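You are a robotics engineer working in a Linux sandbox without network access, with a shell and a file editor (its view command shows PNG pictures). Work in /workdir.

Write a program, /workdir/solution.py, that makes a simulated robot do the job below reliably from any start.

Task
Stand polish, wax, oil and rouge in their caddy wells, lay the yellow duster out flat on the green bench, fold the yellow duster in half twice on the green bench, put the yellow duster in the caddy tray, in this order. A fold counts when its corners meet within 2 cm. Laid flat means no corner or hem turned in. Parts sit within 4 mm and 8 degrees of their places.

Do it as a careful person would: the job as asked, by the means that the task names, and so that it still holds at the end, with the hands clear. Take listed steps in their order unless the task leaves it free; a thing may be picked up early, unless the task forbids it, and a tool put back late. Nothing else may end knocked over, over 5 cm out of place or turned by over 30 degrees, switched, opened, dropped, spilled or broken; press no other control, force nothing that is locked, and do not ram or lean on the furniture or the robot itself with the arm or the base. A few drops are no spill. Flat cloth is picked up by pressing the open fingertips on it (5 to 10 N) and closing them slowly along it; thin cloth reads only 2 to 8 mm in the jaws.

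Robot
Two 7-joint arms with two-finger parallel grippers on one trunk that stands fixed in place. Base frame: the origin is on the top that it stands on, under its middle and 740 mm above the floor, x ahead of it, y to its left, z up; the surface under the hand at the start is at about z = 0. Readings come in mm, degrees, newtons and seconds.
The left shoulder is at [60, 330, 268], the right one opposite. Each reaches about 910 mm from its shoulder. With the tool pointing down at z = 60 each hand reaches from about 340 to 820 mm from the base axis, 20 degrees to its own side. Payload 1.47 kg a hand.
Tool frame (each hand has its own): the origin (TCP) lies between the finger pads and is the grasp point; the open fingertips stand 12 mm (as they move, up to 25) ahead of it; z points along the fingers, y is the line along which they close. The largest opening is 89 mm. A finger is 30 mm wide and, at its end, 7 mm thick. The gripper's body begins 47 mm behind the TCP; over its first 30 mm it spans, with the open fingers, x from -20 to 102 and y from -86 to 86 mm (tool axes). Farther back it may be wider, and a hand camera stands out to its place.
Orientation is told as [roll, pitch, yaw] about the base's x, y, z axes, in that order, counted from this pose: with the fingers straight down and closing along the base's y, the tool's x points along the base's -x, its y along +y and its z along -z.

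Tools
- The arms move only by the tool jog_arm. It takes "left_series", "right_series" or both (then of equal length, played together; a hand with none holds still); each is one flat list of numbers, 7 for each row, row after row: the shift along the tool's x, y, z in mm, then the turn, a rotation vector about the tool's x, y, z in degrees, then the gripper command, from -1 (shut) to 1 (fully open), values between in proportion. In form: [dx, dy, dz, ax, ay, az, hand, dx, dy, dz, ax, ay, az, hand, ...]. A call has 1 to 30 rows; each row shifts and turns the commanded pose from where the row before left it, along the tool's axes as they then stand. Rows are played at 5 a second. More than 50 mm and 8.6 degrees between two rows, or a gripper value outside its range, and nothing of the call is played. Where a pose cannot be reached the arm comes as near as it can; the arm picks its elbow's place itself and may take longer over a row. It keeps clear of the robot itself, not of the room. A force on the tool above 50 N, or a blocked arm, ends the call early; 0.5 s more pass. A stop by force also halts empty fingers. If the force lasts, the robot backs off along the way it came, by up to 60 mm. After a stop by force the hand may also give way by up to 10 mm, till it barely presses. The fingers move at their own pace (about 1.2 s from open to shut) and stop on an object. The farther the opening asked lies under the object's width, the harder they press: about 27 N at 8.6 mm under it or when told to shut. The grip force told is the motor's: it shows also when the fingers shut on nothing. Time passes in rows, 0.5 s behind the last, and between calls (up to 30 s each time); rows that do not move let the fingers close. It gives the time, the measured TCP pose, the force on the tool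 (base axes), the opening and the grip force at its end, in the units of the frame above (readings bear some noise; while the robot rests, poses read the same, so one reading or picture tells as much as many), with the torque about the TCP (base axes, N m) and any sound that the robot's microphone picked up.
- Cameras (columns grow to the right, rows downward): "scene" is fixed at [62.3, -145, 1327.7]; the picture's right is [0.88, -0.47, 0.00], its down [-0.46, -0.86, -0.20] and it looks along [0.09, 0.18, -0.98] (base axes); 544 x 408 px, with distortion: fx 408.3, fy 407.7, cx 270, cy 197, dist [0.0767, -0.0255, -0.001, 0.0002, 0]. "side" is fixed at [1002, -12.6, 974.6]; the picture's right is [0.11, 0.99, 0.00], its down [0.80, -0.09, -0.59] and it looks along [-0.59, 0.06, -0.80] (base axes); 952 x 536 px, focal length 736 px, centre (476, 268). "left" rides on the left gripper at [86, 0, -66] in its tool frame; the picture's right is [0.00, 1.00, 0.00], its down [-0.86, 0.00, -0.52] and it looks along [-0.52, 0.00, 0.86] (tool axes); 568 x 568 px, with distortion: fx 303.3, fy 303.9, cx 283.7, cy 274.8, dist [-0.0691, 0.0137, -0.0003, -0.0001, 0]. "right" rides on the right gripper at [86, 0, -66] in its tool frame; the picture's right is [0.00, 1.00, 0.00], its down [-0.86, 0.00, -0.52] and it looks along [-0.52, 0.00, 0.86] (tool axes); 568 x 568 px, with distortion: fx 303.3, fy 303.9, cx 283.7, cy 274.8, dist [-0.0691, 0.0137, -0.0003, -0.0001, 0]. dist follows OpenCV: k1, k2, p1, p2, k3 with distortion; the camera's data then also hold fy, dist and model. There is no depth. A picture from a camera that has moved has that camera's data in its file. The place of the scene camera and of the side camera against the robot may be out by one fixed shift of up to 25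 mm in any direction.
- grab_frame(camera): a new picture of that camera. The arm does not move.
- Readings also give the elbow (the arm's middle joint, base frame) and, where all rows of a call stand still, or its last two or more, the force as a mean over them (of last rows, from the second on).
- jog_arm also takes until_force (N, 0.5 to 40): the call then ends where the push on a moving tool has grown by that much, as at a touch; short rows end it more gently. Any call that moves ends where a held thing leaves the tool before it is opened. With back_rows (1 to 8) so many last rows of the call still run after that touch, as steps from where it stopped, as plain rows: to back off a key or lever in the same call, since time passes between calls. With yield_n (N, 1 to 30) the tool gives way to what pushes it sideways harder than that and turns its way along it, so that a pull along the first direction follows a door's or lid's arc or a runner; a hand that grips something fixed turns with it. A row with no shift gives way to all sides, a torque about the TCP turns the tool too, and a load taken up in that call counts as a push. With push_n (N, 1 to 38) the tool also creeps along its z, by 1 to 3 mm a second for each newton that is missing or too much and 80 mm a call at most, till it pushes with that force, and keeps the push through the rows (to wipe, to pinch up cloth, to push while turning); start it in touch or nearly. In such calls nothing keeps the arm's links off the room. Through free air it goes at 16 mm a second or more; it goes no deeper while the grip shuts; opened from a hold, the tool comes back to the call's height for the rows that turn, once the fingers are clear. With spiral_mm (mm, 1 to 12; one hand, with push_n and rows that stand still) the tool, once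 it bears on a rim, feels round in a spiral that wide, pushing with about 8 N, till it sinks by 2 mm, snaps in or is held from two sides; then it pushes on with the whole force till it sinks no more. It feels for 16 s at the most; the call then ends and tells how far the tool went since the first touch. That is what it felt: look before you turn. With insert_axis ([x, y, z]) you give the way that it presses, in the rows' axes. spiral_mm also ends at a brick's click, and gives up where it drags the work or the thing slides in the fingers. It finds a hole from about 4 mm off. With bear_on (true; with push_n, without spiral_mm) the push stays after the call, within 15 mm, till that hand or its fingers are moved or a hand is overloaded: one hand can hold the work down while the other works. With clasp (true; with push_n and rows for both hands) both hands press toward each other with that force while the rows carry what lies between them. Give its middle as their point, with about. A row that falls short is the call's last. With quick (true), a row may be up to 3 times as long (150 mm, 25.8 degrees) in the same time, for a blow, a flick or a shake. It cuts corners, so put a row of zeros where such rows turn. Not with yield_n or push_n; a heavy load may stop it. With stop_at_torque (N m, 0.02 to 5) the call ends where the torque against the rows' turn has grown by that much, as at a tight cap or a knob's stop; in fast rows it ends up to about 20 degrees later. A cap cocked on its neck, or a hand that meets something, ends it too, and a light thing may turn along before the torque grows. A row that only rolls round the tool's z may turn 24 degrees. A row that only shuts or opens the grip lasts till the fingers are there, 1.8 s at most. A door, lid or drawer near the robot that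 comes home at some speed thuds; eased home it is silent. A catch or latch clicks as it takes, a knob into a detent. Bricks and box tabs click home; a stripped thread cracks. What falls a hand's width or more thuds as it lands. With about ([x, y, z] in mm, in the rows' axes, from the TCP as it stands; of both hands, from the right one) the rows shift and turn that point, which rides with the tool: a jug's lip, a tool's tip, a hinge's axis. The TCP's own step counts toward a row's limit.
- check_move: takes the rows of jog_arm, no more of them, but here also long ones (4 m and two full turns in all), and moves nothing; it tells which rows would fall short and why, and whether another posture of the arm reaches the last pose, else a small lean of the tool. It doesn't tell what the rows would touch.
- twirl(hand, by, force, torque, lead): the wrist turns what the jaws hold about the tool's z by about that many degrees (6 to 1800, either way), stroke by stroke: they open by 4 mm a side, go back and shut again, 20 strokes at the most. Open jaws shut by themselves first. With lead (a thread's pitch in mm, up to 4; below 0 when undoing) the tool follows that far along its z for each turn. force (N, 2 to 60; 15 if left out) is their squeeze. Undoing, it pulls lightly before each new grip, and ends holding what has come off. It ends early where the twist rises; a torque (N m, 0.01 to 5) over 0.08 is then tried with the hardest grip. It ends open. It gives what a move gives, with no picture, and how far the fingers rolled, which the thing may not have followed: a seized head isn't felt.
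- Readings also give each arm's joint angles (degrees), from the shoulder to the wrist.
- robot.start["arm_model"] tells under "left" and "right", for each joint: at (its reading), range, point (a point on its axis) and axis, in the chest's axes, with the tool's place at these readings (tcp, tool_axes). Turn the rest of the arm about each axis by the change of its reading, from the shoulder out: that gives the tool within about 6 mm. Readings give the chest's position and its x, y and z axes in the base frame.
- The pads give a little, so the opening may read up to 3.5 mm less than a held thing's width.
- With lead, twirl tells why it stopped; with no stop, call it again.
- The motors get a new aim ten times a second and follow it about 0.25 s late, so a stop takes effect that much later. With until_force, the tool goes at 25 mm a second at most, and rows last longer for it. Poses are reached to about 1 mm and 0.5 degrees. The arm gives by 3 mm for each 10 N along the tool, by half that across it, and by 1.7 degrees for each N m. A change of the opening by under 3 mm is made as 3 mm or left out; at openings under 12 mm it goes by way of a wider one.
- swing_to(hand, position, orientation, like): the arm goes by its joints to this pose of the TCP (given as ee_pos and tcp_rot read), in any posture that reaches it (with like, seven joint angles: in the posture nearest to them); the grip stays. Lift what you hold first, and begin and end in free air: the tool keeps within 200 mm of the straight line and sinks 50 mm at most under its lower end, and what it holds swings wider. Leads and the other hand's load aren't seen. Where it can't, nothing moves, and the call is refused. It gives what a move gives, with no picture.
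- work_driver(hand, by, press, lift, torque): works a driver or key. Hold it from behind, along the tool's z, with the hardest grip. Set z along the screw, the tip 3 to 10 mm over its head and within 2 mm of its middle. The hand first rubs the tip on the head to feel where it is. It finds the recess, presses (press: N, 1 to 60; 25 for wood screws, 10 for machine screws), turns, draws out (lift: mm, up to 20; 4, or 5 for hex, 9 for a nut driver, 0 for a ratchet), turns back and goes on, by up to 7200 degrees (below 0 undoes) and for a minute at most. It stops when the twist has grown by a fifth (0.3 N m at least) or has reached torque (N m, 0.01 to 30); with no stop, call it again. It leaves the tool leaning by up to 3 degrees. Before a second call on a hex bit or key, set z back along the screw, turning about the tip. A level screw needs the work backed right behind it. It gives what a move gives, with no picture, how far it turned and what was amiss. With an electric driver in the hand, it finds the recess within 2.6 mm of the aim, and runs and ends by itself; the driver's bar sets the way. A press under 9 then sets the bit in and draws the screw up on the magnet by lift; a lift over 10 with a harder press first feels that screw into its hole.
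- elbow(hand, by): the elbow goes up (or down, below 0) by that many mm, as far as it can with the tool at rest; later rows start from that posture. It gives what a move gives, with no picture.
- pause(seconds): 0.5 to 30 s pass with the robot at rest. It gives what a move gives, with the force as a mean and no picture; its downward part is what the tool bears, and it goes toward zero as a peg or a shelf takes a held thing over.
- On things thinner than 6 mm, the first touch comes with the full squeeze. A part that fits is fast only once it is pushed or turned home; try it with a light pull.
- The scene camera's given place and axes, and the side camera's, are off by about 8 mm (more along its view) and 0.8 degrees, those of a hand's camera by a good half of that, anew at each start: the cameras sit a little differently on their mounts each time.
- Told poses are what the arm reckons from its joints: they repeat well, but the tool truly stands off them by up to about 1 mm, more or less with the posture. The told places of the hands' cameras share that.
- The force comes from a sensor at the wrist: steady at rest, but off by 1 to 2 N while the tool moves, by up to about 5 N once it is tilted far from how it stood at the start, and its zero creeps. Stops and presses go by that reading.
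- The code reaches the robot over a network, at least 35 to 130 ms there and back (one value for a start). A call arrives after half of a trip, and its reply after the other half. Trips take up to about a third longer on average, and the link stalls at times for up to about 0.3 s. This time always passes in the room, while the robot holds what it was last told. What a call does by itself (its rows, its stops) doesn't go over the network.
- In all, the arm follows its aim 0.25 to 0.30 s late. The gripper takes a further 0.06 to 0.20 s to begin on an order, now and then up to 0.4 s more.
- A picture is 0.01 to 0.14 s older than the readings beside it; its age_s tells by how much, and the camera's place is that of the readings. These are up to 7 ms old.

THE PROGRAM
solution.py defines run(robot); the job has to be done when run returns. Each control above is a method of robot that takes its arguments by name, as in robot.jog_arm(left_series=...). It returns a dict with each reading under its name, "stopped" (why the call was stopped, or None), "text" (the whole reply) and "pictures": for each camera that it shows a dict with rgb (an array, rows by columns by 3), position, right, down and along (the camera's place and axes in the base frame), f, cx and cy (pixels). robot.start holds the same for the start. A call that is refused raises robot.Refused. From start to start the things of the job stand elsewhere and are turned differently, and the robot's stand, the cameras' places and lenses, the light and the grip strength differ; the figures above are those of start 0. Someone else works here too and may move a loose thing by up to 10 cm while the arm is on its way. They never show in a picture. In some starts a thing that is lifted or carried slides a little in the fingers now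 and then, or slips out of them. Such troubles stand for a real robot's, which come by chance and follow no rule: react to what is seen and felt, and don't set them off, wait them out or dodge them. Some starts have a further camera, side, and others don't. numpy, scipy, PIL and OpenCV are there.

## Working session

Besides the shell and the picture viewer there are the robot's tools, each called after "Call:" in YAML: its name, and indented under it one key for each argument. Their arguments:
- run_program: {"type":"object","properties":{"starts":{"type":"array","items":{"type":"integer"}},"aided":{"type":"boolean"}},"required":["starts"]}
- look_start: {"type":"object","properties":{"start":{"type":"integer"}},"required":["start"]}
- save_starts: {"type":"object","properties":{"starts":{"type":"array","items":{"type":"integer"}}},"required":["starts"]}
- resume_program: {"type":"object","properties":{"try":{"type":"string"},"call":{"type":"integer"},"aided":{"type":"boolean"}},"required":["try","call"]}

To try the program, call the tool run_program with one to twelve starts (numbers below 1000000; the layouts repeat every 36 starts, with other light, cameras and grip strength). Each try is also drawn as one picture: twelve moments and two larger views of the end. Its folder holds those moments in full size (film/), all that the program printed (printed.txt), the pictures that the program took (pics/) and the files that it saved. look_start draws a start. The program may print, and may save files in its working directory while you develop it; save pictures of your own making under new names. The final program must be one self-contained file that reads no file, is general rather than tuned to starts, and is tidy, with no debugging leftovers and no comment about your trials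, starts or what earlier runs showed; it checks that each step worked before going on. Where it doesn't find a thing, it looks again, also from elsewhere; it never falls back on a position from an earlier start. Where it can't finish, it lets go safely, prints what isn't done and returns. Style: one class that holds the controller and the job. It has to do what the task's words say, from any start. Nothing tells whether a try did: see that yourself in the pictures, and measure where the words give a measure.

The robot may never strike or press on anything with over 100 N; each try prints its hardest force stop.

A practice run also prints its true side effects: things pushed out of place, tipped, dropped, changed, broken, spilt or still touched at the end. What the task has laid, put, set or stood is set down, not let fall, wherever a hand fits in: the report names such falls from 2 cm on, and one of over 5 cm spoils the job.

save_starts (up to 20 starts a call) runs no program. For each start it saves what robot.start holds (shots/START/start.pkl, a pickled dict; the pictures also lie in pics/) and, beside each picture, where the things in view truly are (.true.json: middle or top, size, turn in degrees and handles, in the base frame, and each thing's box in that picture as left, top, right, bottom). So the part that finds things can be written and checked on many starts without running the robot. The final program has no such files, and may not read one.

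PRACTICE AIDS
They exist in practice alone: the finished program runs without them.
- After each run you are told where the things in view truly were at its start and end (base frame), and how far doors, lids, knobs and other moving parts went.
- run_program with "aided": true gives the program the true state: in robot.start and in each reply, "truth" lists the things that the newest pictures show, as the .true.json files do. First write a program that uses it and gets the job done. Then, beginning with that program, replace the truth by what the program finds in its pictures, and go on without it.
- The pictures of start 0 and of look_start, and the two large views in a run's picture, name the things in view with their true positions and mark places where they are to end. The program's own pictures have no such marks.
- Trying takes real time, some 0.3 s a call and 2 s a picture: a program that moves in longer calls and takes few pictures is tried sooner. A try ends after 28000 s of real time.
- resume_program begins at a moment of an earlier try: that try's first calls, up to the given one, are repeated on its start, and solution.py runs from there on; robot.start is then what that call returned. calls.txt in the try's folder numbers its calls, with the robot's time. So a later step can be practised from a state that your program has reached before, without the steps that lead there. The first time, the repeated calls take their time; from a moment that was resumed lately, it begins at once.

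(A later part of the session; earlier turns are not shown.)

View /workdir/viz/a.png

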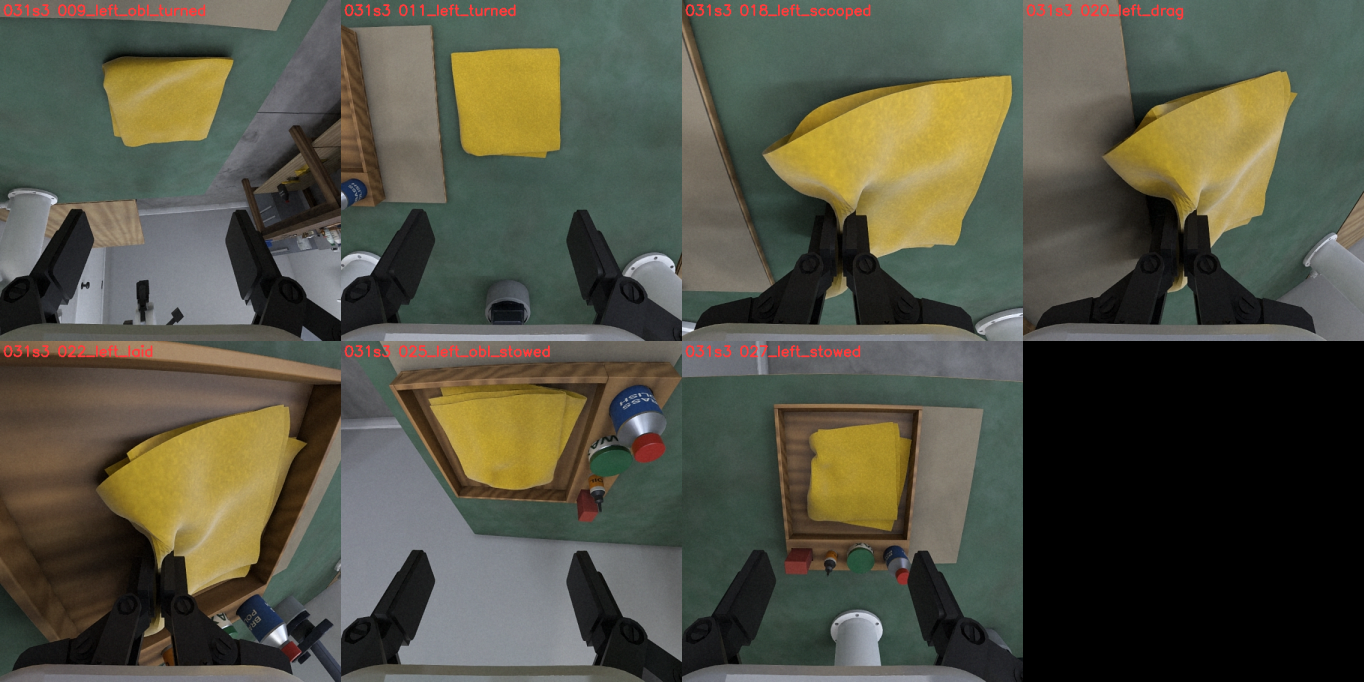

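```bash
cd /workdir; ls src; wc -l src/*; cat build.sh; cat src/a_head.py src/b_motion.py
```

```text
a_head.py
b_motion.py
c2_parts.py
c_vision.py
d_parts.py
dev.py
e_cloth.py
x1.py
x2.py
x3.py
x4.py
x5.py
x6.py
x7.py
x8.py
xb.py
xr.py
xs.py
    85 src/a_head.py
   190 src/b_motion.py
   143 src/c2_parts.py
   230 src/c_vision.py
   303 src/d_parts.py
    33 src/dev.py
   424 src/e_cloth.py
    27 src/x1.py
    42 src/x2.py
    89 src/x3.py
    30 src/x4.py
    28 src/x5.py
    11 src/x6.py
    34 src/x7.py
    20 src/x8.py
    31 src/xb.py
    17 src/xr.py
     1 src/xs.py
  1738 total
#!/bin/bash
cd /workdir; out=""; for p in "$@"; do out="$out src/$p.py"; done; cat $out > solution.py; python3 -c "import ast;ast.parse(open('/workdir/solution.py').read())"
"""Fill the polishing caddy, then spread the duster, fold it twice and lay it in the tray.

Lengths are in mm and angles in degrees, in the robot's base frame.
"""
import re

import cv2
import numpy as np
from scipy.spatial import cKDTree
from scipy.spatial.transform import Rotation

HANDS = ("left", "right")
SIDE_OF = {"left": 1, "right": -1}
SHOULDER = {"left": np.array([60.0, 330.0, 268.0]), "right": np.array([60.0, -330.0, 268.0])}
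UPPER_ARM, FOREARM, WRIST_BACK, WRIST_ASIDE = 297.7, 351.2, 247.0, 76.0
REACH = 120.0, 636.0        # from the shoulder to the wrist
ELBOW_LEAN = 120.0          # an upper arm that leans farther back comes near the wall
OPEN = 88.7
FINGERTIP = 25.0            # ahead of the TCP, with the jaws nearly shut
CAMERA = np.array([86.0, 0.0, -66.0])
FINGER_ROW = 340            # the hand camera sees its own fingers below this row
DOWN = np.diag([-1.0, 1.0, -1.0])
UP = np.array([0.0, 0.0, 1.0])

# The caddy in its own frame: the wells lie along y at the low end of x.
CADDY_HALF, CADDY_TOP, CADDY_FLOOR = np.array([142.0, 112.0]), 41.0, 14.0
TRAY, TRAY_HALF = np.array([29.0, 0.0]), np.array([107.0, 106.0])
WELLS = {name: np.array([-109.0, y]) for name, y in (("polish", -85), ("wax", -23), ("oil", 29), ("rouge", 84))}

# Each part by its width in the jaws, the height of the grip over its foot, the paints that it is known
# by with their heights, and its profile from the foot up: (height, radius, paint up to there).
PLAIN, BLUE, RED, GREEN, ORANGE, BLACK, WHITE, BRIGHT = range(8)
PARTS = {
    "polish": dict(width=38, grip=57, keys=[(BLUE, 46), (RED, 91)], profile=[
        (0, 19, PLAIN), (27, 19, PLAIN), (66, 19, BLUE), (80, 9, PLAIN), (84, 11, PLAIN), (95, 11, RED), (95, 0, RED)]),
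    "wax": dict(width=48, grip=52, keys=[(GREEN, 49)], lying=[(BRIGHT, 31), (GREEN, 49)], profile=[
        (0, 23.7, PLAIN), (18, 23.7, PLAIN), (43.5, 23.7, WHITE), (44, 24.2, GREEN), (50, 24.2, GREEN), (50, 0, GREEN)]),
    "oil": dict(width=20, grip=55, keys=[(ORANGE, 41), (BLACK, 64)], profile=[
        (0, 10, PLAIN), (30, 10, WHITE), (52, 10, ORANGE), (58, 10, PLAIN), (66, 5.5, BLACK), (73, 5.5, BLACK),
        (74, 2.8, PLAIN), (88, 1.6, PLAIN), (88, 0, PLAIN)]),
    "rouge": dict(width=24, grip=61, keys=[(RED, 35)], profile=[
        (0, 11, RED), (1, 11.8, RED), (69, 11.8, RED), (70, 11, RED), (70, 0, RED)]),
}
BENCH_COLOUR = np.array([60.0, 88.0, 76.0])

DUSTER = 330.0              # length of a hem
BITE = 44.0                 # opening from which cloth is pinched
MAP_X, MAP_Y = (100, 700), (-480, 560)


class Hitch(Exception):
    """A step did not go as planned and has to be tried again."""


def rot(vector):
    return Rotation.from_rotvec(np.asarray(vector, float), degrees=True).as_matrix()


def unit(vector):
    vector = np.asarray(vector, float)
    return vector / np.maximum(np.linalg.norm(vector, axis=-1, keepdims=True), 1e-9)


def heading(vector):
    return np.degrees(np.arctan2(vector[1], vector[0]))


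def toward(angle):
    return np.array([np.cos(np.radians(angle)), np.sin(np.radians(angle))])


def across(vector):
    """The plane vector turned a quarter turn to the left."""
    return np.asarray(vector) @ [[0.0, 1.0], [-1.0, 0.0]]


def ramp(value, low, high):
    return np.clip((value - low) / (high - low), 0, 1)


def tool(yaw, lean=(0.0, 0.0)):
    """Fingers down, the camera facing yaw; lean swings the fingertips toward +x and +y."""
    return rot([lean[1], -lean[0], 0]) @ rot([0, 0, yaw]) @ DOWN


class CaddyJob:
    """The controller of both arms and the job that they do."""

    def __init__(self, robot):
        self.robot = robot
        self.now = dict(robot.start)
        self.grip = {hand: OPEN for hand in HANDS}
        self.mount = np.zeros(6)        # shift and turn of the left camera from its told place
        self.balance = None             # gains that give the bench its known colour
        self.meshes = {name: self.mesh(name) for name in PARTS}
        self.caddy = None               # x, y and turn
        self.poses = {}                 # of the parts, as last seen
        self.brink = None               # x of the bench's far edge
        self.board_edge = None          # y up to which the bench is clear
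        self.spot = None                # middle of the place for the spread duster
        self.rounds = 70                # tries left for spreading it
        self.overboard = False          # whether it may hang over the bench's edge
        self.rng = np.random.default_rng(0)

    # ---------------------------------------------------------------- arms

    def call(self, name, **arguments):
        try:
            reply = getattr(self.robot, name)(**arguments)
        except self.robot.Refused as refusal:
            raise Hitch(f"{name} was refused: {refusal}") from None
        self.now.update(reply)
        return reply

    def persist(self, step, *arguments, tries=3):
        """Do a step, beginning it anew after a hitch."""
        for _ in range(tries - 1):
            try:
                return step(*arguments)
            except Hitch as hitch:
                self.note("AGAIN", step.__name__, hitch)
                continue
        return step(*arguments)

    def pos(self, hand):
        return np.array(self.now[hand + "_ee_pos"], float)

    def ori(self, hand):
        return Rotation.from_euler("xyz", self.now[hand + "_tcp_rot"], degrees=True).as_matrix() @ DOWN

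    def force(self, hand):
        return np.array(self.now[hand + "_wrist_force"], float)

    def opening(self, hand):
        return self.now[hand + "_opening"]

    def has_cloth(self, hand):
        return self.grip[hand] == 0 and 1 < self.opening(hand) < 20

    @staticmethod
    def split(axes):
        """An orientation as the swing of the fingers out of the vertical and the yaw."""
        pivot = np.cross(axes[:, 2], UP)
        swing = unit(pivot) * np.degrees(np.arctan2(np.linalg.norm(pivot), -axes[2, 2]))
        return swing, heading((rot(-swing) @ axes @ DOWN)[:, 0])

    @staticmethod
    def arm_shape(hand, point, axes):
        """Azimuth of the arm's plane, angle of the upper arm in it, and distance to the wrist."""
        wrist = point - WRIST_BACK * axes[:, 2] - SHOULDER[hand]
        out = unit(wrist * [1, 1, 0])
        wrist = wrist + WRIST_ASIDE * unit(np.cross(axes[:, 2], np.cross(out, UP)))
        reach = np.linalg.norm(wrist)
        bend = np.arccos(np.clip((UPPER_ARM**2 + reach**2 - FOREARM**2) / (2 * UPPER_ARM * reach), -1, 1))
        return heading(out), np.degrees(bend + np.arctan2(wrist[2], wrist @ out)), reach

    def elbow_lean(self, hand, point, axes):
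        """How far back the upper arm may lean; the arm does not always turn fully to the side."""
        wrist = point - WRIST_BACK * axes[:, 2]
        return self.arm_shape(hand, point - [0, 0.4 * (wrist[1] - SHOULDER[hand][1]), 0], axes)[1]

    def can_reach(self, hand, point, axes):
        point = np.asarray(point, float)
        return self.elbow_lean(hand, point, axes) < ELBOW_LEAN + 3 and REACH[0] < self.arm_shape(hand, point, axes)[2] < REACH[1]

    def off_wall(self, hand, point, axes):
        """The point, moved out from the shoulder until the elbow keeps clear of the wall."""
        point = np.array(point, float)
        out = unit((point - SHOULDER[hand]) * [1, 0.4, 0])
        while self.elbow_lean(hand, point, axes) > ELBOW_LEAN:
            point += 2 * out
        return point

    def roll_at(self, hand, point, axes):
        """About what the last joint reads at this pose."""
        turn = self.split(axes)[1] - self.arm_shape(hand, point, axes)[0]
        return SIDE_OF[hand] * (turn % 360 - 180)

    def leg(self, hand, start, end):
        """The poses between two poses, as a function of the share of the way gone."""
        (swing0, yaw0), (swing1, yaw1) = self.split(start[1]), self.split(end[1])
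        rolls = [SIDE_OF[hand] * self.roll_at(hand, *pose) for pose in (start, end)]
        if np.allclose(start[0], self.pos(hand)):
            rolls[0] += 360 * round((SIDE_OF[hand] * self.now[hand + "_joint angles"][6] - rolls[0]) / 360) * (abs(rolls[0]) > 120)
        azimuth, most = self.arm_shape(hand, *start)[0], max(155, *np.abs(rolls))
        turn = rolls[1] - rolls[0] + self.arm_shape(hand, *end)[0] - azimuth
        slack = [np.linalg.norm(self.off_wall(hand, *pose) - pose[0]) for pose in (start, end)]

        def pose_at(share):
            point, swing = start[0] + share * (end[0] - start[0]), rot(swing0 + share * (swing1 - swing0))
            roll = rolls[0] + share * turn - self.arm_shape(hand, point, swing @ DOWN)[0] + azimuth
            axes = swing @ rot([0, 0, yaw0 + share * turn + np.clip(roll, -most, most) - roll]) @ DOWN
            push = self.off_wall(hand, point, axes) - point
            needed = np.linalg.norm(push) - np.interp(share, (0, 1), slack)
            return point + unit(push) * max(needed, 0), axes

        return pose_at, np.linalg.norm(end[0] - start[0]), np.hypot(turn, np.linalg.norm(swing1 - swing0))

    def rows_for(self, paths, step):
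        """Rows for jog_arm, the waypoint that each leads to, and where they end.

        A path is a list of (point, axes, opening, least number of rows); None keeps what there is.
        """
        state = {hand: (self.pos(hand), self.ori(hand), self.grip[hand]) for hand in paths}
        rows, leads = {hand: [] for hand in paths}, []
        for index, stage in enumerate(zip(*paths.values())):
            legs, count = {}, 1
            for hand, waypoint in zip(paths, stage):
                *goal, least = (*waypoint, None, None, None)[:4]
                goal = [old if new is None else np.asarray(new, float) for old, new in zip(state[hand], goal)]
                pose_at, length, angle = self.leg(hand, state[hand][:2], goal[:2])
                count = max(count, least or 1, int(np.ceil(length / step)), int(np.ceil(angle / 7.5)))
                legs[hand] = pose_at, state[hand][2] if least else goal[2], goal[2]
                state[hand] = goal
            while True:
                shares = np.linspace(0, 1, count + 1)
                poses = {hand: [pose_at(share) for share in shares] for hand, (pose_at, _, _) in legs.items()}
                if all(np.linalg.norm(b[0] - a[0]) < 49 and np.trace(a[1].T @ b[1]) > 1 + 2 * np.cos(np.radians(8.4))
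                       for way in poses.values() for a, b in zip(way, way[1:])):
                    break
                count += 1
            leads += [index] * count
            for hand, way in poses.items():
                for (p0, r0), (p1, r1), width in zip(way, way[1:], np.interp(shares[1:], (0, 1), legs[hand][1:])):
                    turn = Rotation.from_matrix(r0.T @ r1).as_rotvec(degrees=True)
                    rows[hand].append([*(r0.T @ (p1 - p0)), *turn, np.clip(2 * width / OPEN - 1, -1, 1)])
        return rows, leads, state

    def move(self, paths, step=40.0, **options):
        """Play the paths together. With options, returns why the call stopped, if it did."""
        rows, leads, ends = self.rows_for(paths, step)
        for first in range(0, len(leads), 30):
            series = {hand + "_series": np.ravel(rows[hand][first:first + 30]).tolist() for hand in paths}
            stopped = self.call("jog_arm", **series, **options)["stopped"]
            if stopped:
                break
        if stopped and "left the tool" in stopped:
            # Cloth that only settles in the jaws is told of in the same words.
            pinching = [hand for hand in paths if self.grip[hand] == 0]
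            if not pinching or not all(map(self.has_cloth, pinching)):
                raise Hitch(stopped)
            row = re.search(r"row (\d+)", stopped)
            index = leads[min(first + (int(row[1]) - 1 if row else 30), len(leads) - 1)]
            self.note("settled", stopped[:40], [self.opening(hand) for hand in paths])
            return self.move({hand: path[index:] for hand, path in paths.items()}, step, **options)
        if stopped and (not options or "limit" in stopped or "blocked" in stopped):
            raise Hitch(stopped)
        for hand, (point, _, width) in ends.items():
            self.grip[hand] = float(width)
            if not options and np.linalg.norm(self.pos(hand) - point) > 12:
                raise Hitch(f"the {hand} hand fell short")
        return stopped

    def go(self, hand, *waypoints, **options):
        return self.move({hand: waypoints}, **options)

    def straighten(self, hand):
        """Bring the elbow back over the line from the shoulder to the wrist."""
        azimuth = self.arm_shape(hand, self.pos(hand), self.ori(hand))[0]
        if abs(self.now[hand + "_joint angles"][0] + SIDE_OF[hand] * azimuth) > 30:
            self.call("elbow", hand=hand, by=150)

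    @staticmethod
    def viewpoint(eye, target, yaw):
        """Tool pose that puts the camera at eye, the part of its picture above the fingers on target."""
        along = unit(np.subtract(target, eye))
        right = np.r_[across(toward(yaw)), 0]
        right = unit(right - along * (right @ along))
        axes = np.column_stack([np.cross(right, along), right, along]) @ rot([0, 12, 0])
        return eye - axes @ CAMERA, axes

    def park(self, hand):
        point = [370, 330, 300] if hand == "left" else [370, -430, 260]
        return point, tool(180), OPEN
```

```bash
cd /workdir; cat src/e_cloth.py
```

```text
    # ---------------------------------------------------------------- handling cloth

    def measure_bench(self):
        """Find the bench's far edge, the board's edge, and the place for the duster between them."""
        self.mark("bench")
        view = self.look_from([400, 20, 560], [400, -80, 0], 180)
        xs, ys = np.arange(280, 720), np.arange(-250, 260)
        colours = self.plan_view(view, xs, ys, 0)
        green = np.sign(colours[..., 1] - 1.22 * colours[..., 0]) * (self.yellowness(colours) < 0.3)
        self.brink = xs[0] + np.median(np.argmax(np.cumsum(green[:, :300], 0), 0))
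        self.board_edge = ys[0] + np.median(np.argmax(np.cumsum(green[:240], 1), 1))
        self.spot = np.array([self.brink - 14, self.board_edge - 35]) - DUSTER / 2
        self.note("bench", self.brink, self.board_edge)

    def look_at_duster(self):
        """A picture from above and the duster's outline in it; it looks from elsewhere if need be."""
        x, y = self.spot
        for eye, target in (([x - 15, y + 100], [x - 15, y]), ([x, self.caddy[1] - 40], [x, self.caddy[1] - 40]),
                            ([x - 60, y + 60], [x - 100, y - 200])):
            view = self.look_from([*eye, 560], [*target, 0], 180)
            ring = self.outline(view)
            if ring is not None and ring[:, 1].mean() < target[1] + 260:
                self.straighten("right")
                return view, ring
        raise Hitch("the duster is nowhere to be seen")

    def floor_at(self, place):
        local = (place - self.caddy[:2]) @ rot([0, 0, self.caddy[2]])[:2, :2]
        return CADDY_FLOOR if np.all(np.abs(local) < CADDY_HALF) else 0.0

    def can_pinch(self, hand, place, yaw, width):
        point = np.array([*place, FINGERTIP + 2 + self.floor_at(place)])
        fingers = place + np.outer([-1, 1], across(toward(yaw))) * (width / 2 + 4)
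        spread = 15 * abs(toward(yaw)[1]) + 6
        astride = fingers[:, 1].min() - spread < self.board_edge < fingers[:, 1].max() + spread
        return (self.can_reach(hand, point, tool(yaw)) and abs(self.roll_at(hand, point, tool(yaw))) < 165
                and fingers[:, 0].max() < self.brink - 2 and not astride
                and self.clearance(point, tool(yaw), width, self.obstacles(self.poses)) > 8)

    def cloth_axes(self, hand, yaw, lean=(0, 0)):
        return tool(yaw, lean) @ rot([0, self.splay * (hand == "right"), 0])

    def press(self, grips, width, push, lean=(0, 0), splay=0):
        """Press the fingertips on the cloth; grips are (place, yaw)."""
        floor, self.splay = {hand: self.floor_at(place) for hand, (place, _) in grips.items()}, splay
        self.move({hand: [(self.off_wall(hand, [*place, 130 + 3 * floor[hand]], tool(yaw)), self.cloth_axes(hand, yaw, lean), width)]
                   for hand, (place, yaw) in grips.items()})
        for hand in grips:
            self.straighten(hand)
        self.move({hand: [([*place, floor[hand] + 68],), ([*place, floor[hand] + 48],)] for hand, (place, _) in grips.items()})
        self.move({hand: [([*place, floor[hand] + FINGERTIP + 4],)] for hand, (place, _) in grips.items()}, step=4, until_force=6)
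        self.move({hand: [(None, None, None, 3)] for hand in grips}, push_n=push)

    def pinch(self, grips, width, push=9, splay=0):
        """Press the open fingertips on the cloth, shut them and lift a little."""
        self.press(grips, width, push, splay=splay)
        self.shut(grips, push, rows=6 if width < 55 else 12)

    def shut(self, hands, push, shift=(0, 0), rows=6):
        if self.move({hand: [(self.pos(hand) + [*shift, 0], None, 0, rows), (None, None, None, 3)] for hand in hands}, push_n=push):
            self.move({hand: [(None, None, 0, 5)] for hand in hands}, push_n=push)
        self.note("pinched", [(hand, self.pos(hand), self.force(hand), self.opening(hand)) for hand in hands])
        self.check_hold(hands)
        self.move({hand: [(self.pos(hand) + 35 * UP,)] for hand in hands}, yield_n=30)
        self.note("lifted", [self.opening(hand) for hand in hands])
        self.check_hold(hands)

    def check_hold(self, hands):
        for hand in hands:
            if not self.has_cloth(hand):
                raise Hitch(f"the {hand} hand has no proper hold of the duster")

    def let_go(self):
        """Set down whatever cloth the hands have, well on the bench, and take them up."""
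        holding = [hand for hand in HANDS if self.has_cloth(hand)]
        self.grip.update({hand: 2.0 for hand in HANDS if self.grip[hand] == 0 and hand not in holding})
        if holding:
            middle = np.mean([self.pos(hand) for hand in holding], 0)
            shift = np.array([min(420 - middle[0], 0), 0, 0]) * (middle[2] > 80 or self.overboard)
            heights = [330] * self.overboard + [min(middle[2], 150)]
            self.move({hand: [(self.off_wall(hand, [*(self.pos(hand) + shift)[:2], z], self.ori(hand)),) for z in heights] for hand in holding})
            self.move({hand: [([*self.pos(hand)[:2], FINGERTIP + 16],)] for hand in holding}, step=5, until_force=5)
        self.overboard = False
        self.grip.update({hand: max(self.grip[hand], 2.0) for hand in HANDS})
        self.move({hand: [(None, None, 50, 4)] for hand in HANDS}, yield_n=30)
        self.move({hand: [(self.off_wall(hand, [*self.pos(hand)[:2], max(self.pos(hand)[2], 170)], self.ori(hand)),)] for hand in HANDS},
                  yield_n=30)

    def carry(self, stages, twist, step=25.0):
        """Move the hands as the ends of a bar.

        A stage is (middle, heading from the right hand to the left, gap, lean toward +x, opening, rows);
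        twist is each hand's yaw against the bar.
        """
        paths = {hand: [] for hand in twist}
        for stage in stages:
            middle, angle, gap, lean, width, rows = (*stage, None, None, None)[:6]
            for hand in twist:
                point = middle + np.r_[toward(angle), 0] * SIDE_OF[hand] * gap / 2
                paths[hand].append((point, self.cloth_axes(hand, angle + twist[hand], (lean or 0, 0)), width, rows))
        self.move(paths, step=step)

    def bar(self):
        span = self.pos("left") - self.pos("right")
        return (self.pos("left") + self.pos("right")) / 2, (heading(span) + 90) % 360 - 90, np.linalg.norm(span)

    def swing_bar(self, middle, angle, gap, twist):
        """Take the hands to another place and heading without their coming nearer to each other."""
        start, turn, _ = self.bar()
        stages = []
        for share in np.linspace(0, 1, 2 + int(abs(angle - turn) // 20))[1:]:
            point, now = start + share * (middle - start), turn + share * (angle - turn)
            for hand in HANDS:
                end = point + np.r_[toward(now), 0] * SIDE_OF[hand] * gap / 2
                point += self.off_wall(hand, end, tool(now + twist[hand])) - end
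            stages.append((point, now, gap))
        self.carry(stages, twist, step=35)

    def draw_in(self, y, gap, twist, hang, end, lean):
        """Let down beyond the bench's edge what hangs so far below the hands, and draw it in up to end.

        The edge strokes the hems straight, where landing end on could turn them under.
        """
        out, slant = self.brink + 26, 0.1 * hang
        self.check_hold(twist)
        self.overboard = True
        self.carry([([out, y, hang + 22], 90, gap, slant), ([out, y, hang + 22], 90, gap, slant, None, 3)], twist)
        self.snap("side", "hung")
        self.carry([([out, y, 80], 90, gap, 18), ([out - 60, y, 55], 90, gap, 18), ([end, y, 38], 90, gap, lean)], twist)
        self.check_hold(twist)
        self.overboard = False

    # ---------------------------------------------------------------- laying it flat

    @staticmethod
    def corner_grip(ring, tip, partner, width, least=14):
        """The place nearest to a tip where both fingers, closing across the line to the partner, stand on cloth."""
        along, contour = unit(partner - tip), ring.astype(np.float32)

        def cost(offset):
            fingers = tip + offset[0] * along + np.outer(offset[1] + np.array([-1, 1]) * (width / 2 + 3), across(along))
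            depth = min(cv2.pointPolygonTest(contour, tuple(map(float, finger)), True) for finger in fingers)
            return offset[0] + 0.7 * abs(offset[1]) + 3 * max(4 - depth, 0)

        ahead, aside = min(((ahead, aside) for ahead in range(least, 58, 4) for aside in range(-42, 43, 2)), key=cost)
        return tip + ahead * along + aside * across(along)

    def twist_for(self, places, width):
        """Yaws against the bar with which both hands can pinch at these places and swing it level, or None."""
        span = places["left"] - places["right"]
        angle = (heading(span) + 90) % 360 - 90
        for twists, least in (((180, 0), 150), ((0, 0), 190), ((180, 180), 190), ((0, 180), 270)):
            twist = dict(zip(HANDS, twists))
            rolls = [[self.roll_at(hand, np.array([*place, 100]), tool(turn + twist[hand]))
                      for place, turn in ((places[hand], angle), (self.spot + [0, 150 * SIDE_OF[hand]], 90))] for hand in HANDS]
            if np.linalg.norm(span) > least and np.abs(np.diff(rolls)).max() < 160 and all(
                    self.can_pinch(hand, places[hand], angle + twist[hand], width) for hand in HANDS):
                return twist
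        return None

    def best_pair(self, ring, tips, tried, width):
        """Where to pinch the two tips most likely to be the ends of one hem, and the twist; or None."""
        pairs = []
        for left in tips:
            for right in tips:
                span = left["place"] - right["place"]
                chord, slant = np.linalg.norm(span), abs((heading(span) + 90) % 360 - 180)
                if chord < 185 or slant > (105 if chord > 280 and span[0] > 0 else 72):
                    continue
                steps = (left["index"] - right["index"]) % len(ring)
                way = 2.0 * min(steps, len(ring) - steps)
                straight = np.exp(-(((way - chord) / 30) ** 2))
                stale = sum(np.linalg.norm(tip["place"] - place) < 60 for tip in (left, right) for place in tried)
                worth = (left["odds"] + right["odds"] + straight * (0.5 + 1.5 * np.exp(-(((way - DUSTER) / 12) ** 2)))
                         - 0.9 * (chord > DUSTER + 20) - 0.3 * stale - 0.002 * slant + self.rng.uniform(0, 0.2))
                pairs.append((worth, left["place"], right["place"]))
        self.note("tips", [(t["place"], round(t["odds"], 2)) for t in tips])
        for worth, left, right in sorted(pairs, key=lambda pair: -pair[0]):
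            places = {"left": self.corner_grip(ring, left, right, width), "right": self.corner_grip(ring, right, left, width)}
            twist = self.twist_for(places, width)
            if twist:
                self.note("pair", worth, places, twist, "width", width)
                return places, twist
        return None

    def draw_out(self, ring, tips):
        """Hang the duster from one place and trail it across the bench."""
        x, y = self.spot
        grips = [(tip["place"] + unit(sum(tip["edges"])) * (BITE / 2 + 4), heading(sum(tip["edges"])) % 180 + 90)
                 for tip in sorted(tips, key=lambda tip: -tip["odds"] - self.rng.uniform(0, 0.3))]
        grips += [(point + unit(ring.mean(0) - point) * 40, yaw) for point in self.rng.permutation(ring)[:30] for yaw in (180, 90, 270)]
        hands = HANDS[::-1] if ring[:, 1].mean() < self.board_edge - 50 else HANDS
        hand, place, yaw = next(((hand, *grip) for grip in grips for hand in hands if self.can_pinch(hand, *grip, BITE)), (None,) * 3)
        if hand is None:
            raise Hitch("no part of the duster can be reached")
        self.note("draw out", hand, place)
        self.move({other: [self.park(other)] for other in HANDS if other != hand})
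        self.pinch({hand: (place, yaw)}, BITE)
        start, end = ([x - 20, -300], [x - 20, y + 140]) if hand == "right" else ([x - 20, y + 160], [x - 20, y - 120])
        self.go(hand, (self.off_wall(hand, [*place, 200], tool(yaw)),), ([*start, 470], tool(180)), step=35)
        self.check_hold([hand])
        self.go(hand, ([*np.add(start, end) / 2, 200],), ([*end, FINGERTIP + 10],), (None, None, BITE + 10, 4), ([*end, 150],), step=25)

    def hang_taut(self, places, twist, width):
        """Pinch the duster at both places, lift it and stretch it; returns the gap between the hands."""
        angle = heading(places["left"] - places["right"])
        self.pinch({hand: (places[hand], angle + twist[hand]) for hand in HANDS}, width)
        self.swing_bar(np.array([self.spot[0] - 30, self.spot[1], 370]), 90, max(self.bar()[2] - 10, 150), twist)
        self.check_hold(HANDS)
        gap = self.bar()[2]
        self.move({hand: [(self.pos(hand) + [0, SIDE_OF[hand] * max(380 - gap, 2) / 2, 0],)] for hand in HANDS}, step=5, until_force=2.5)
        self.check_hold(HANDS)
        return self.bar()[2] - 6

    def lay_outward(self, gap, twist, over):
        """Trail the hanging duster away from the robot; returns where the hands let go.

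        With over they do so beyond the bench's edge, where the pinched rim falls open.
        """
        self.note("stretched", gap, "over", over, [self.opening(h) for h in HANDS])
        y = max(self.spot[1], gap / 2 - 252)
        start, end = (self.spot[0] - 165, self.brink + 22) if over else (self.spot[0] - 195, self.brink - 80)
        self.carry([([start, y, 350], 90, gap, -35), ([start, y, 345], 90, gap, -35, None, 4), ([start + 105, y, 290], 90, gap, -15),
                    ([end - 70, y, 75], 90, gap, 15), ([end, y, 38], 90, gap, 15)], twist)
        self.check_hold(HANDS)
        self.carry([([end + 18, y, 40], 90, gap, 15, 36, 4), ([end + 18, y, 40], 90, gap, 15, None, 2),
                    ([end + 30, y, 80], 90, gap, 15), ([end, y, 150], 90, gap, 15)], twist)
        return [np.array([end + 15, y + side * (gap / 2 + 15)]) for side in (1, -1)]

    def by_hem(self, ring, width, last):
        """Lift a duster that lies roughly square by its near or its left hem and lay it anew; returns which, or None.

        What is turned in falls out if it hangs free, so the fuller hem is taken, and rather not the same twice.
        """
        corners, _, wavy = self.quadrangle(ring)
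        if wavy > 50 or self.cover(ring) < 0.45:
            return None
        corners = np.roll(corners, -np.argmax((corners + np.roll(corners, -1, 0))[:, 1]), 0)
        blunt = np.linalg.norm(ring[:, None] - corners, axis=2).min(0)
        hems = {"left": [0, 1], "near": [1, 2]}
        length = {name: np.linalg.norm(np.subtract(*corners[ends])) for name, ends in hems.items()}
        worth = {name: length[name] - 2 * blunt[ends].sum() - 25 * last[-2:].count(name) + self.rng.uniform(0, 15) for name, ends in hems.items()}
        name, other = sorted(hems, key=worth.get, reverse=True)
        places = {hand: self.corner_grip(ring, *corners[hems[name]][::SIDE_OF[hand]], width, 44 if length[name] > 270 else 14) for hand in HANDS}
        twist = self.twist_for(places, width)
        if not twist:
            return None
        self.note("pair", name, places, twist, "width", width, length, worth)
        gap = self.hang_taut(places, twist, width)
        self.lay_outward(gap, twist, gap < 330 and length[other] > 205)
        return name

    def haul_in(self, ring):
        """Slide a duster that reaches over the bench's edge or the board to its place; returns the shift, or None."""
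        if np.sum(ring[:, 0] > self.brink - 2) < 5 and (ring[:, 1].max() < self.board_edge - 4 or self.cover(ring) < 0.6):
            return None
        if ring[:, 1].min() > self.board_edge - 280:
            return None
        places = {hand: np.array([ring[np.abs(ring[:, 1] - y) < 15, 0].min() + 25, y])
                  for hand, y in (("left", min(ring[:, 1].max(), self.board_edge) - 48), ("right", ring[:, 1].min() + 48))}
        middle, span = (places["left"] + places["right"]) / 2, places["left"] - places["right"]
        shift = self.spot - [DUSTER / 2 - 25, 0] - [middle[0], (ring[:, 1].min() + ring[:, 1].max()) / 2]
        shift = np.clip(shift, [max(-140, 232 - ring[:, 0].min()), -60], [0, 60])
        turn = rot([0, 0, np.clip(90 - heading(span), -15, 15)])[:2, :2]
        ends = {hand: middle + shift + turn @ (places[hand] - middle) for hand in HANDS}
        if span[1] < 180 or np.linalg.norm(shift) < 8 or not all(
                self.can_pinch(hand, at[hand], 180, 14) for hand in HANDS for at in (places, ends)):
            return None
        self.note("haul", places, shift)
        self.press({hand: (places[hand], 180) for hand in HANDS}, 14, 5)
        self.move({hand: [([*ends[hand], self.pos(hand)[2]],), (None, None, None, 2)] for hand in HANDS}, step=12, push_n=5)
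        self.move({hand: [(self.pos(hand) + 40 * UP,)] for hand in HANDS}, yield_n=30)
        return shift

    @staticmethod
    def cover(ring):
        return cv2.contourArea(ring.astype(np.float32)) / DUSTER**2

    def lies_flat(self, ring):
        corners, blunt, wavy = self.quadrangle(ring)
        sides = np.linalg.norm(corners - np.roll(corners, 1, 0), axis=1)
        self.note("flat?", corners, sides, "blunt", blunt, "wavy", wavy, "cover", 100 * self.cover(ring))
        on_bench = np.all(ring.max(0) < [self.brink + 6, self.board_edge + 2])
        return on_bench and self.cover(ring) > 1 and sides.min() > DUSTER - 4 and blunt < 10.5 and wavy < 12

    def spread(self):
        """Lay the duster out flat; returns its outline."""
        tried, hems, covers = [], [], []
        while self.rounds > 0:
            self.rounds -= 1
            try:
                self.mark("look")
                view, ring = self.look_at_duster()
                for _ in range(2):
                    shift = self.haul_in(ring)
                    if shift is None:
                        break
                    tried = [place + shift for place in tried]
                    self.mark("hauled")
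                    view, ring = self.look_at_duster()
                if self.lies_flat(ring):
                    return ring
                covers.append(self.cover(ring))
                stuck = len(covers) > 5 and max(covers[-5:]) < min(max(covers[:-5]) + 0.04, 0.75)
                width = self.rng.choice([BITE, BITE + 8])
                hems.append(None if stuck else self.by_hem(ring, width, hems))
                if hems[-1]:
                    continue
                tips = self.tips(view, ring)
                pair = None if stuck or ring[:, 1].mean() > self.board_edge else self.best_pair(ring, tips, tried, width)
                if pair:
                    tried += pair[0].values()
                    tried = 2 * self.lay_outward(self.hang_taut(*pair, width), pair[1], False)
                else:
                    tried, covers = [], []
                    self.draw_out(ring, tips)
            except Hitch as hitch:
                self.note("HITCH", hitch)
                self.persist(self.let_go)
        raise Hitch("the duster would not lie flat")

    # ---------------------------------------------------------------- folding it

    @staticmethod
    def midline(corners, direction):
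        """Ends of the outline's middle line that runs most nearly along direction: (left, right)."""
        middles = (corners + np.roll(corners, -1, 0)) / 2
        k = np.argmax((middles - np.roll(middles, 2, 0)) @ direction)
        return middles[k], middles[k - 2]

    def lay_folded(self, y, gap, twist):
        """Lay down the duster as it hangs from its middle line; returns where its middle should be."""
        end = self.brink - 185
        self.draw_in(y, gap, twist, 178, end, 20)
        self.carry([([end - 10, y, 40], 90, gap, 20, 40, 4), ([end - 10, y, 40], 90, gap, 20, None, 2),
                    ([end - 10, y, 75], 90, gap, 20), ([end - 10, y, 130], 90, gap, 20)], twist)
        return np.array([end + 60, y])

    def check_fold(self, place, folds, floor=0.0):
        """Look at the folded duster; returns its corners if its layers lie on one another."""
        height = floor + 4 * folds
        view = self.look_from([place[0] - 20, place[1] + 20 * (folds == 1), floor + (440, 320)[folds - 1]], [*place, floor], 180)
        ring = self.outline(view, height)
        if ring is None:
            raise Hitch("the duster is not where it was laid")
        corners, blunt, wavy = self.quadrangle(ring)
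        excess = np.sort(np.linalg.norm(corners - np.roll(corners, 1, 0), axis=1)) - DUSTER / np.array([2, 2, folds, folds])
        self.note("folded", corners, "excess", excess, "blunt", blunt, "wavy", wavy)
        if excess.min() < -25 or excess.max() > 30 or max(blunt, wavy) > 25:
            raise Hitch("the duster's corners do not meet")
        return corners

    def fold_once(self, corners):
        """Lift the duster by its middle line, so that its halves hang together, and lay it down."""
        ends = self.midline(corners, toward(90))
        line, twist = unit(ends[0] - ends[1]), {"left": 180, "right": 0}
        self.pinch({hand: (end - SIDE_OF[hand] * 14 * line, heading(line) + twist[hand]) for hand, end in zip(HANDS, ends)}, 52)
        middle, angle, gap = self.bar()
        self.carry([([*middle[:2], 200], angle, gap)], twist)
        place = self.lay_folded(self.spot[1], gap, twist)
        self.mark("fold1")
        return self.check_fold(place, 1)

    def fold_again(self, corners):
        """The same across the strip."""
        ends = self.midline(corners, toward(0))
        line, twist = unit(ends[0] - ends[1]), {"left": 180, "right": 180}
        width, push, inset = self.v["f2"]
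        self.pinch({"left": (ends[0] - inset * line, heading(line) + 180), "right": (ends[1] + 14 * line, heading(line) + 180)}, width, push, 22)
        self.snap("left", "lifted2")
        (middle, angle, gap), y = self.bar(), self.board_edge - 140
        self.carry([([*middle[:2], 205], angle, gap)], twist)
        self.swing_bar(np.array([480, y, 205]), 90, gap, twist)
        self.note("hanging", [self.opening(hand) for hand in HANDS])
        place = self.lay_folded(y, gap, twist)
        self.mark("fold2")
        return self.check_fold(place, 2)

    def turn_packet(self, corners):
        """Slide the folded duster round under the fingertips until its fold faces the tray."""
        near, far = self.midline(corners, toward(180))
        middle, angle = (near + far) / 2, heading(far - near)
        width, push, toward_corner = self.v["tw"]
        offset = toward_corner * toward(angle + 45)
        self.press({"left": (middle + offset, angle + 315)}, width, push)
        goal = np.array([self.on_caddy(self.caddy, TRAY)[0], self.board_edge - 115])
        turn, height = self.caddy[2] - 90 - angle, self.pos("left")[2]
        self.go("left", *(([*(middle + share * (goal - middle) + toward_corner * toward(angle + 45 + share * turn)), height],
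                           tool(angle + 315 + share * turn), None, 4) for share in np.linspace(0.2, 1, 5)), (None, None, None, 2), push_n=push)
        self.go("left", (self.pos("left") + 50 * UP,), yield_n=30)
        self.mark("turned")
        return self.check_fold(goal, 2)

    @staticmethod
    def tips_at(place, height, way, lean):
        """The pose with the fingertips at this place, closing along the way and trailing behind by lean."""
        axes = tool(heading(way) + 90, -lean * way)
        return np.array([*place, height]) - FINGERTIP * axes[:, 2], axes

    def stow(self, corners):
        """Take the folded duster by its fold and trail it over the tray's wall."""
        fold, tail = self.midline(self.turn_packet(corners), toward(90))
        inward, (width, push, lean) = unit(tail - fold), self.v["st"]
        self.press({"left": (fold + inward * (width / 2 - 6), heading(inward) + 270)}, width, push, lean * inward)
        self.shut(["left"], push, inward * (width - 8) / 2, 12)
        self.snap("left", "scooped")
        way, (low, high, slant) = toward(90 + self.caddy[2]), self.v["dr"]

        def at(y):
            return self.on_caddy(self.caddy, TRAY + [0, y])[:2]

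        end = DUSTER / 4 + 10 - width
        self.go("left", self.tips_at(at(-250), low + 9, way, slant), step=15)
        self.snap("left", "drag")
        self.go("left", *(self.tips_at(at(y), height, way, slant) for y, height in ((-170, high), (-70, high), (0, 45), (end, 28))), step=15)
        self.check_hold(["left"])
        self.snap("left", "laid")
        point = self.pos("left")
        self.grip["left"] = 2.0
        self.go("left", (point + [*(12 * way), 3], None, 28, 4), (None, None, None, 2), (point + [*(35 * way), 40],), (point + [*(35 * way), 120],), step=15)
        self.mark("stowed")
        corners = self.check_fold(at(0), 2, CADDY_FLOOR)
        if np.any(np.abs((corners - at(0)) @ rot([0, 0, self.caddy[2]])[:2, :2]) > TRAY_HALF + 4):
            raise Hitch("the duster is not within the tray")
```

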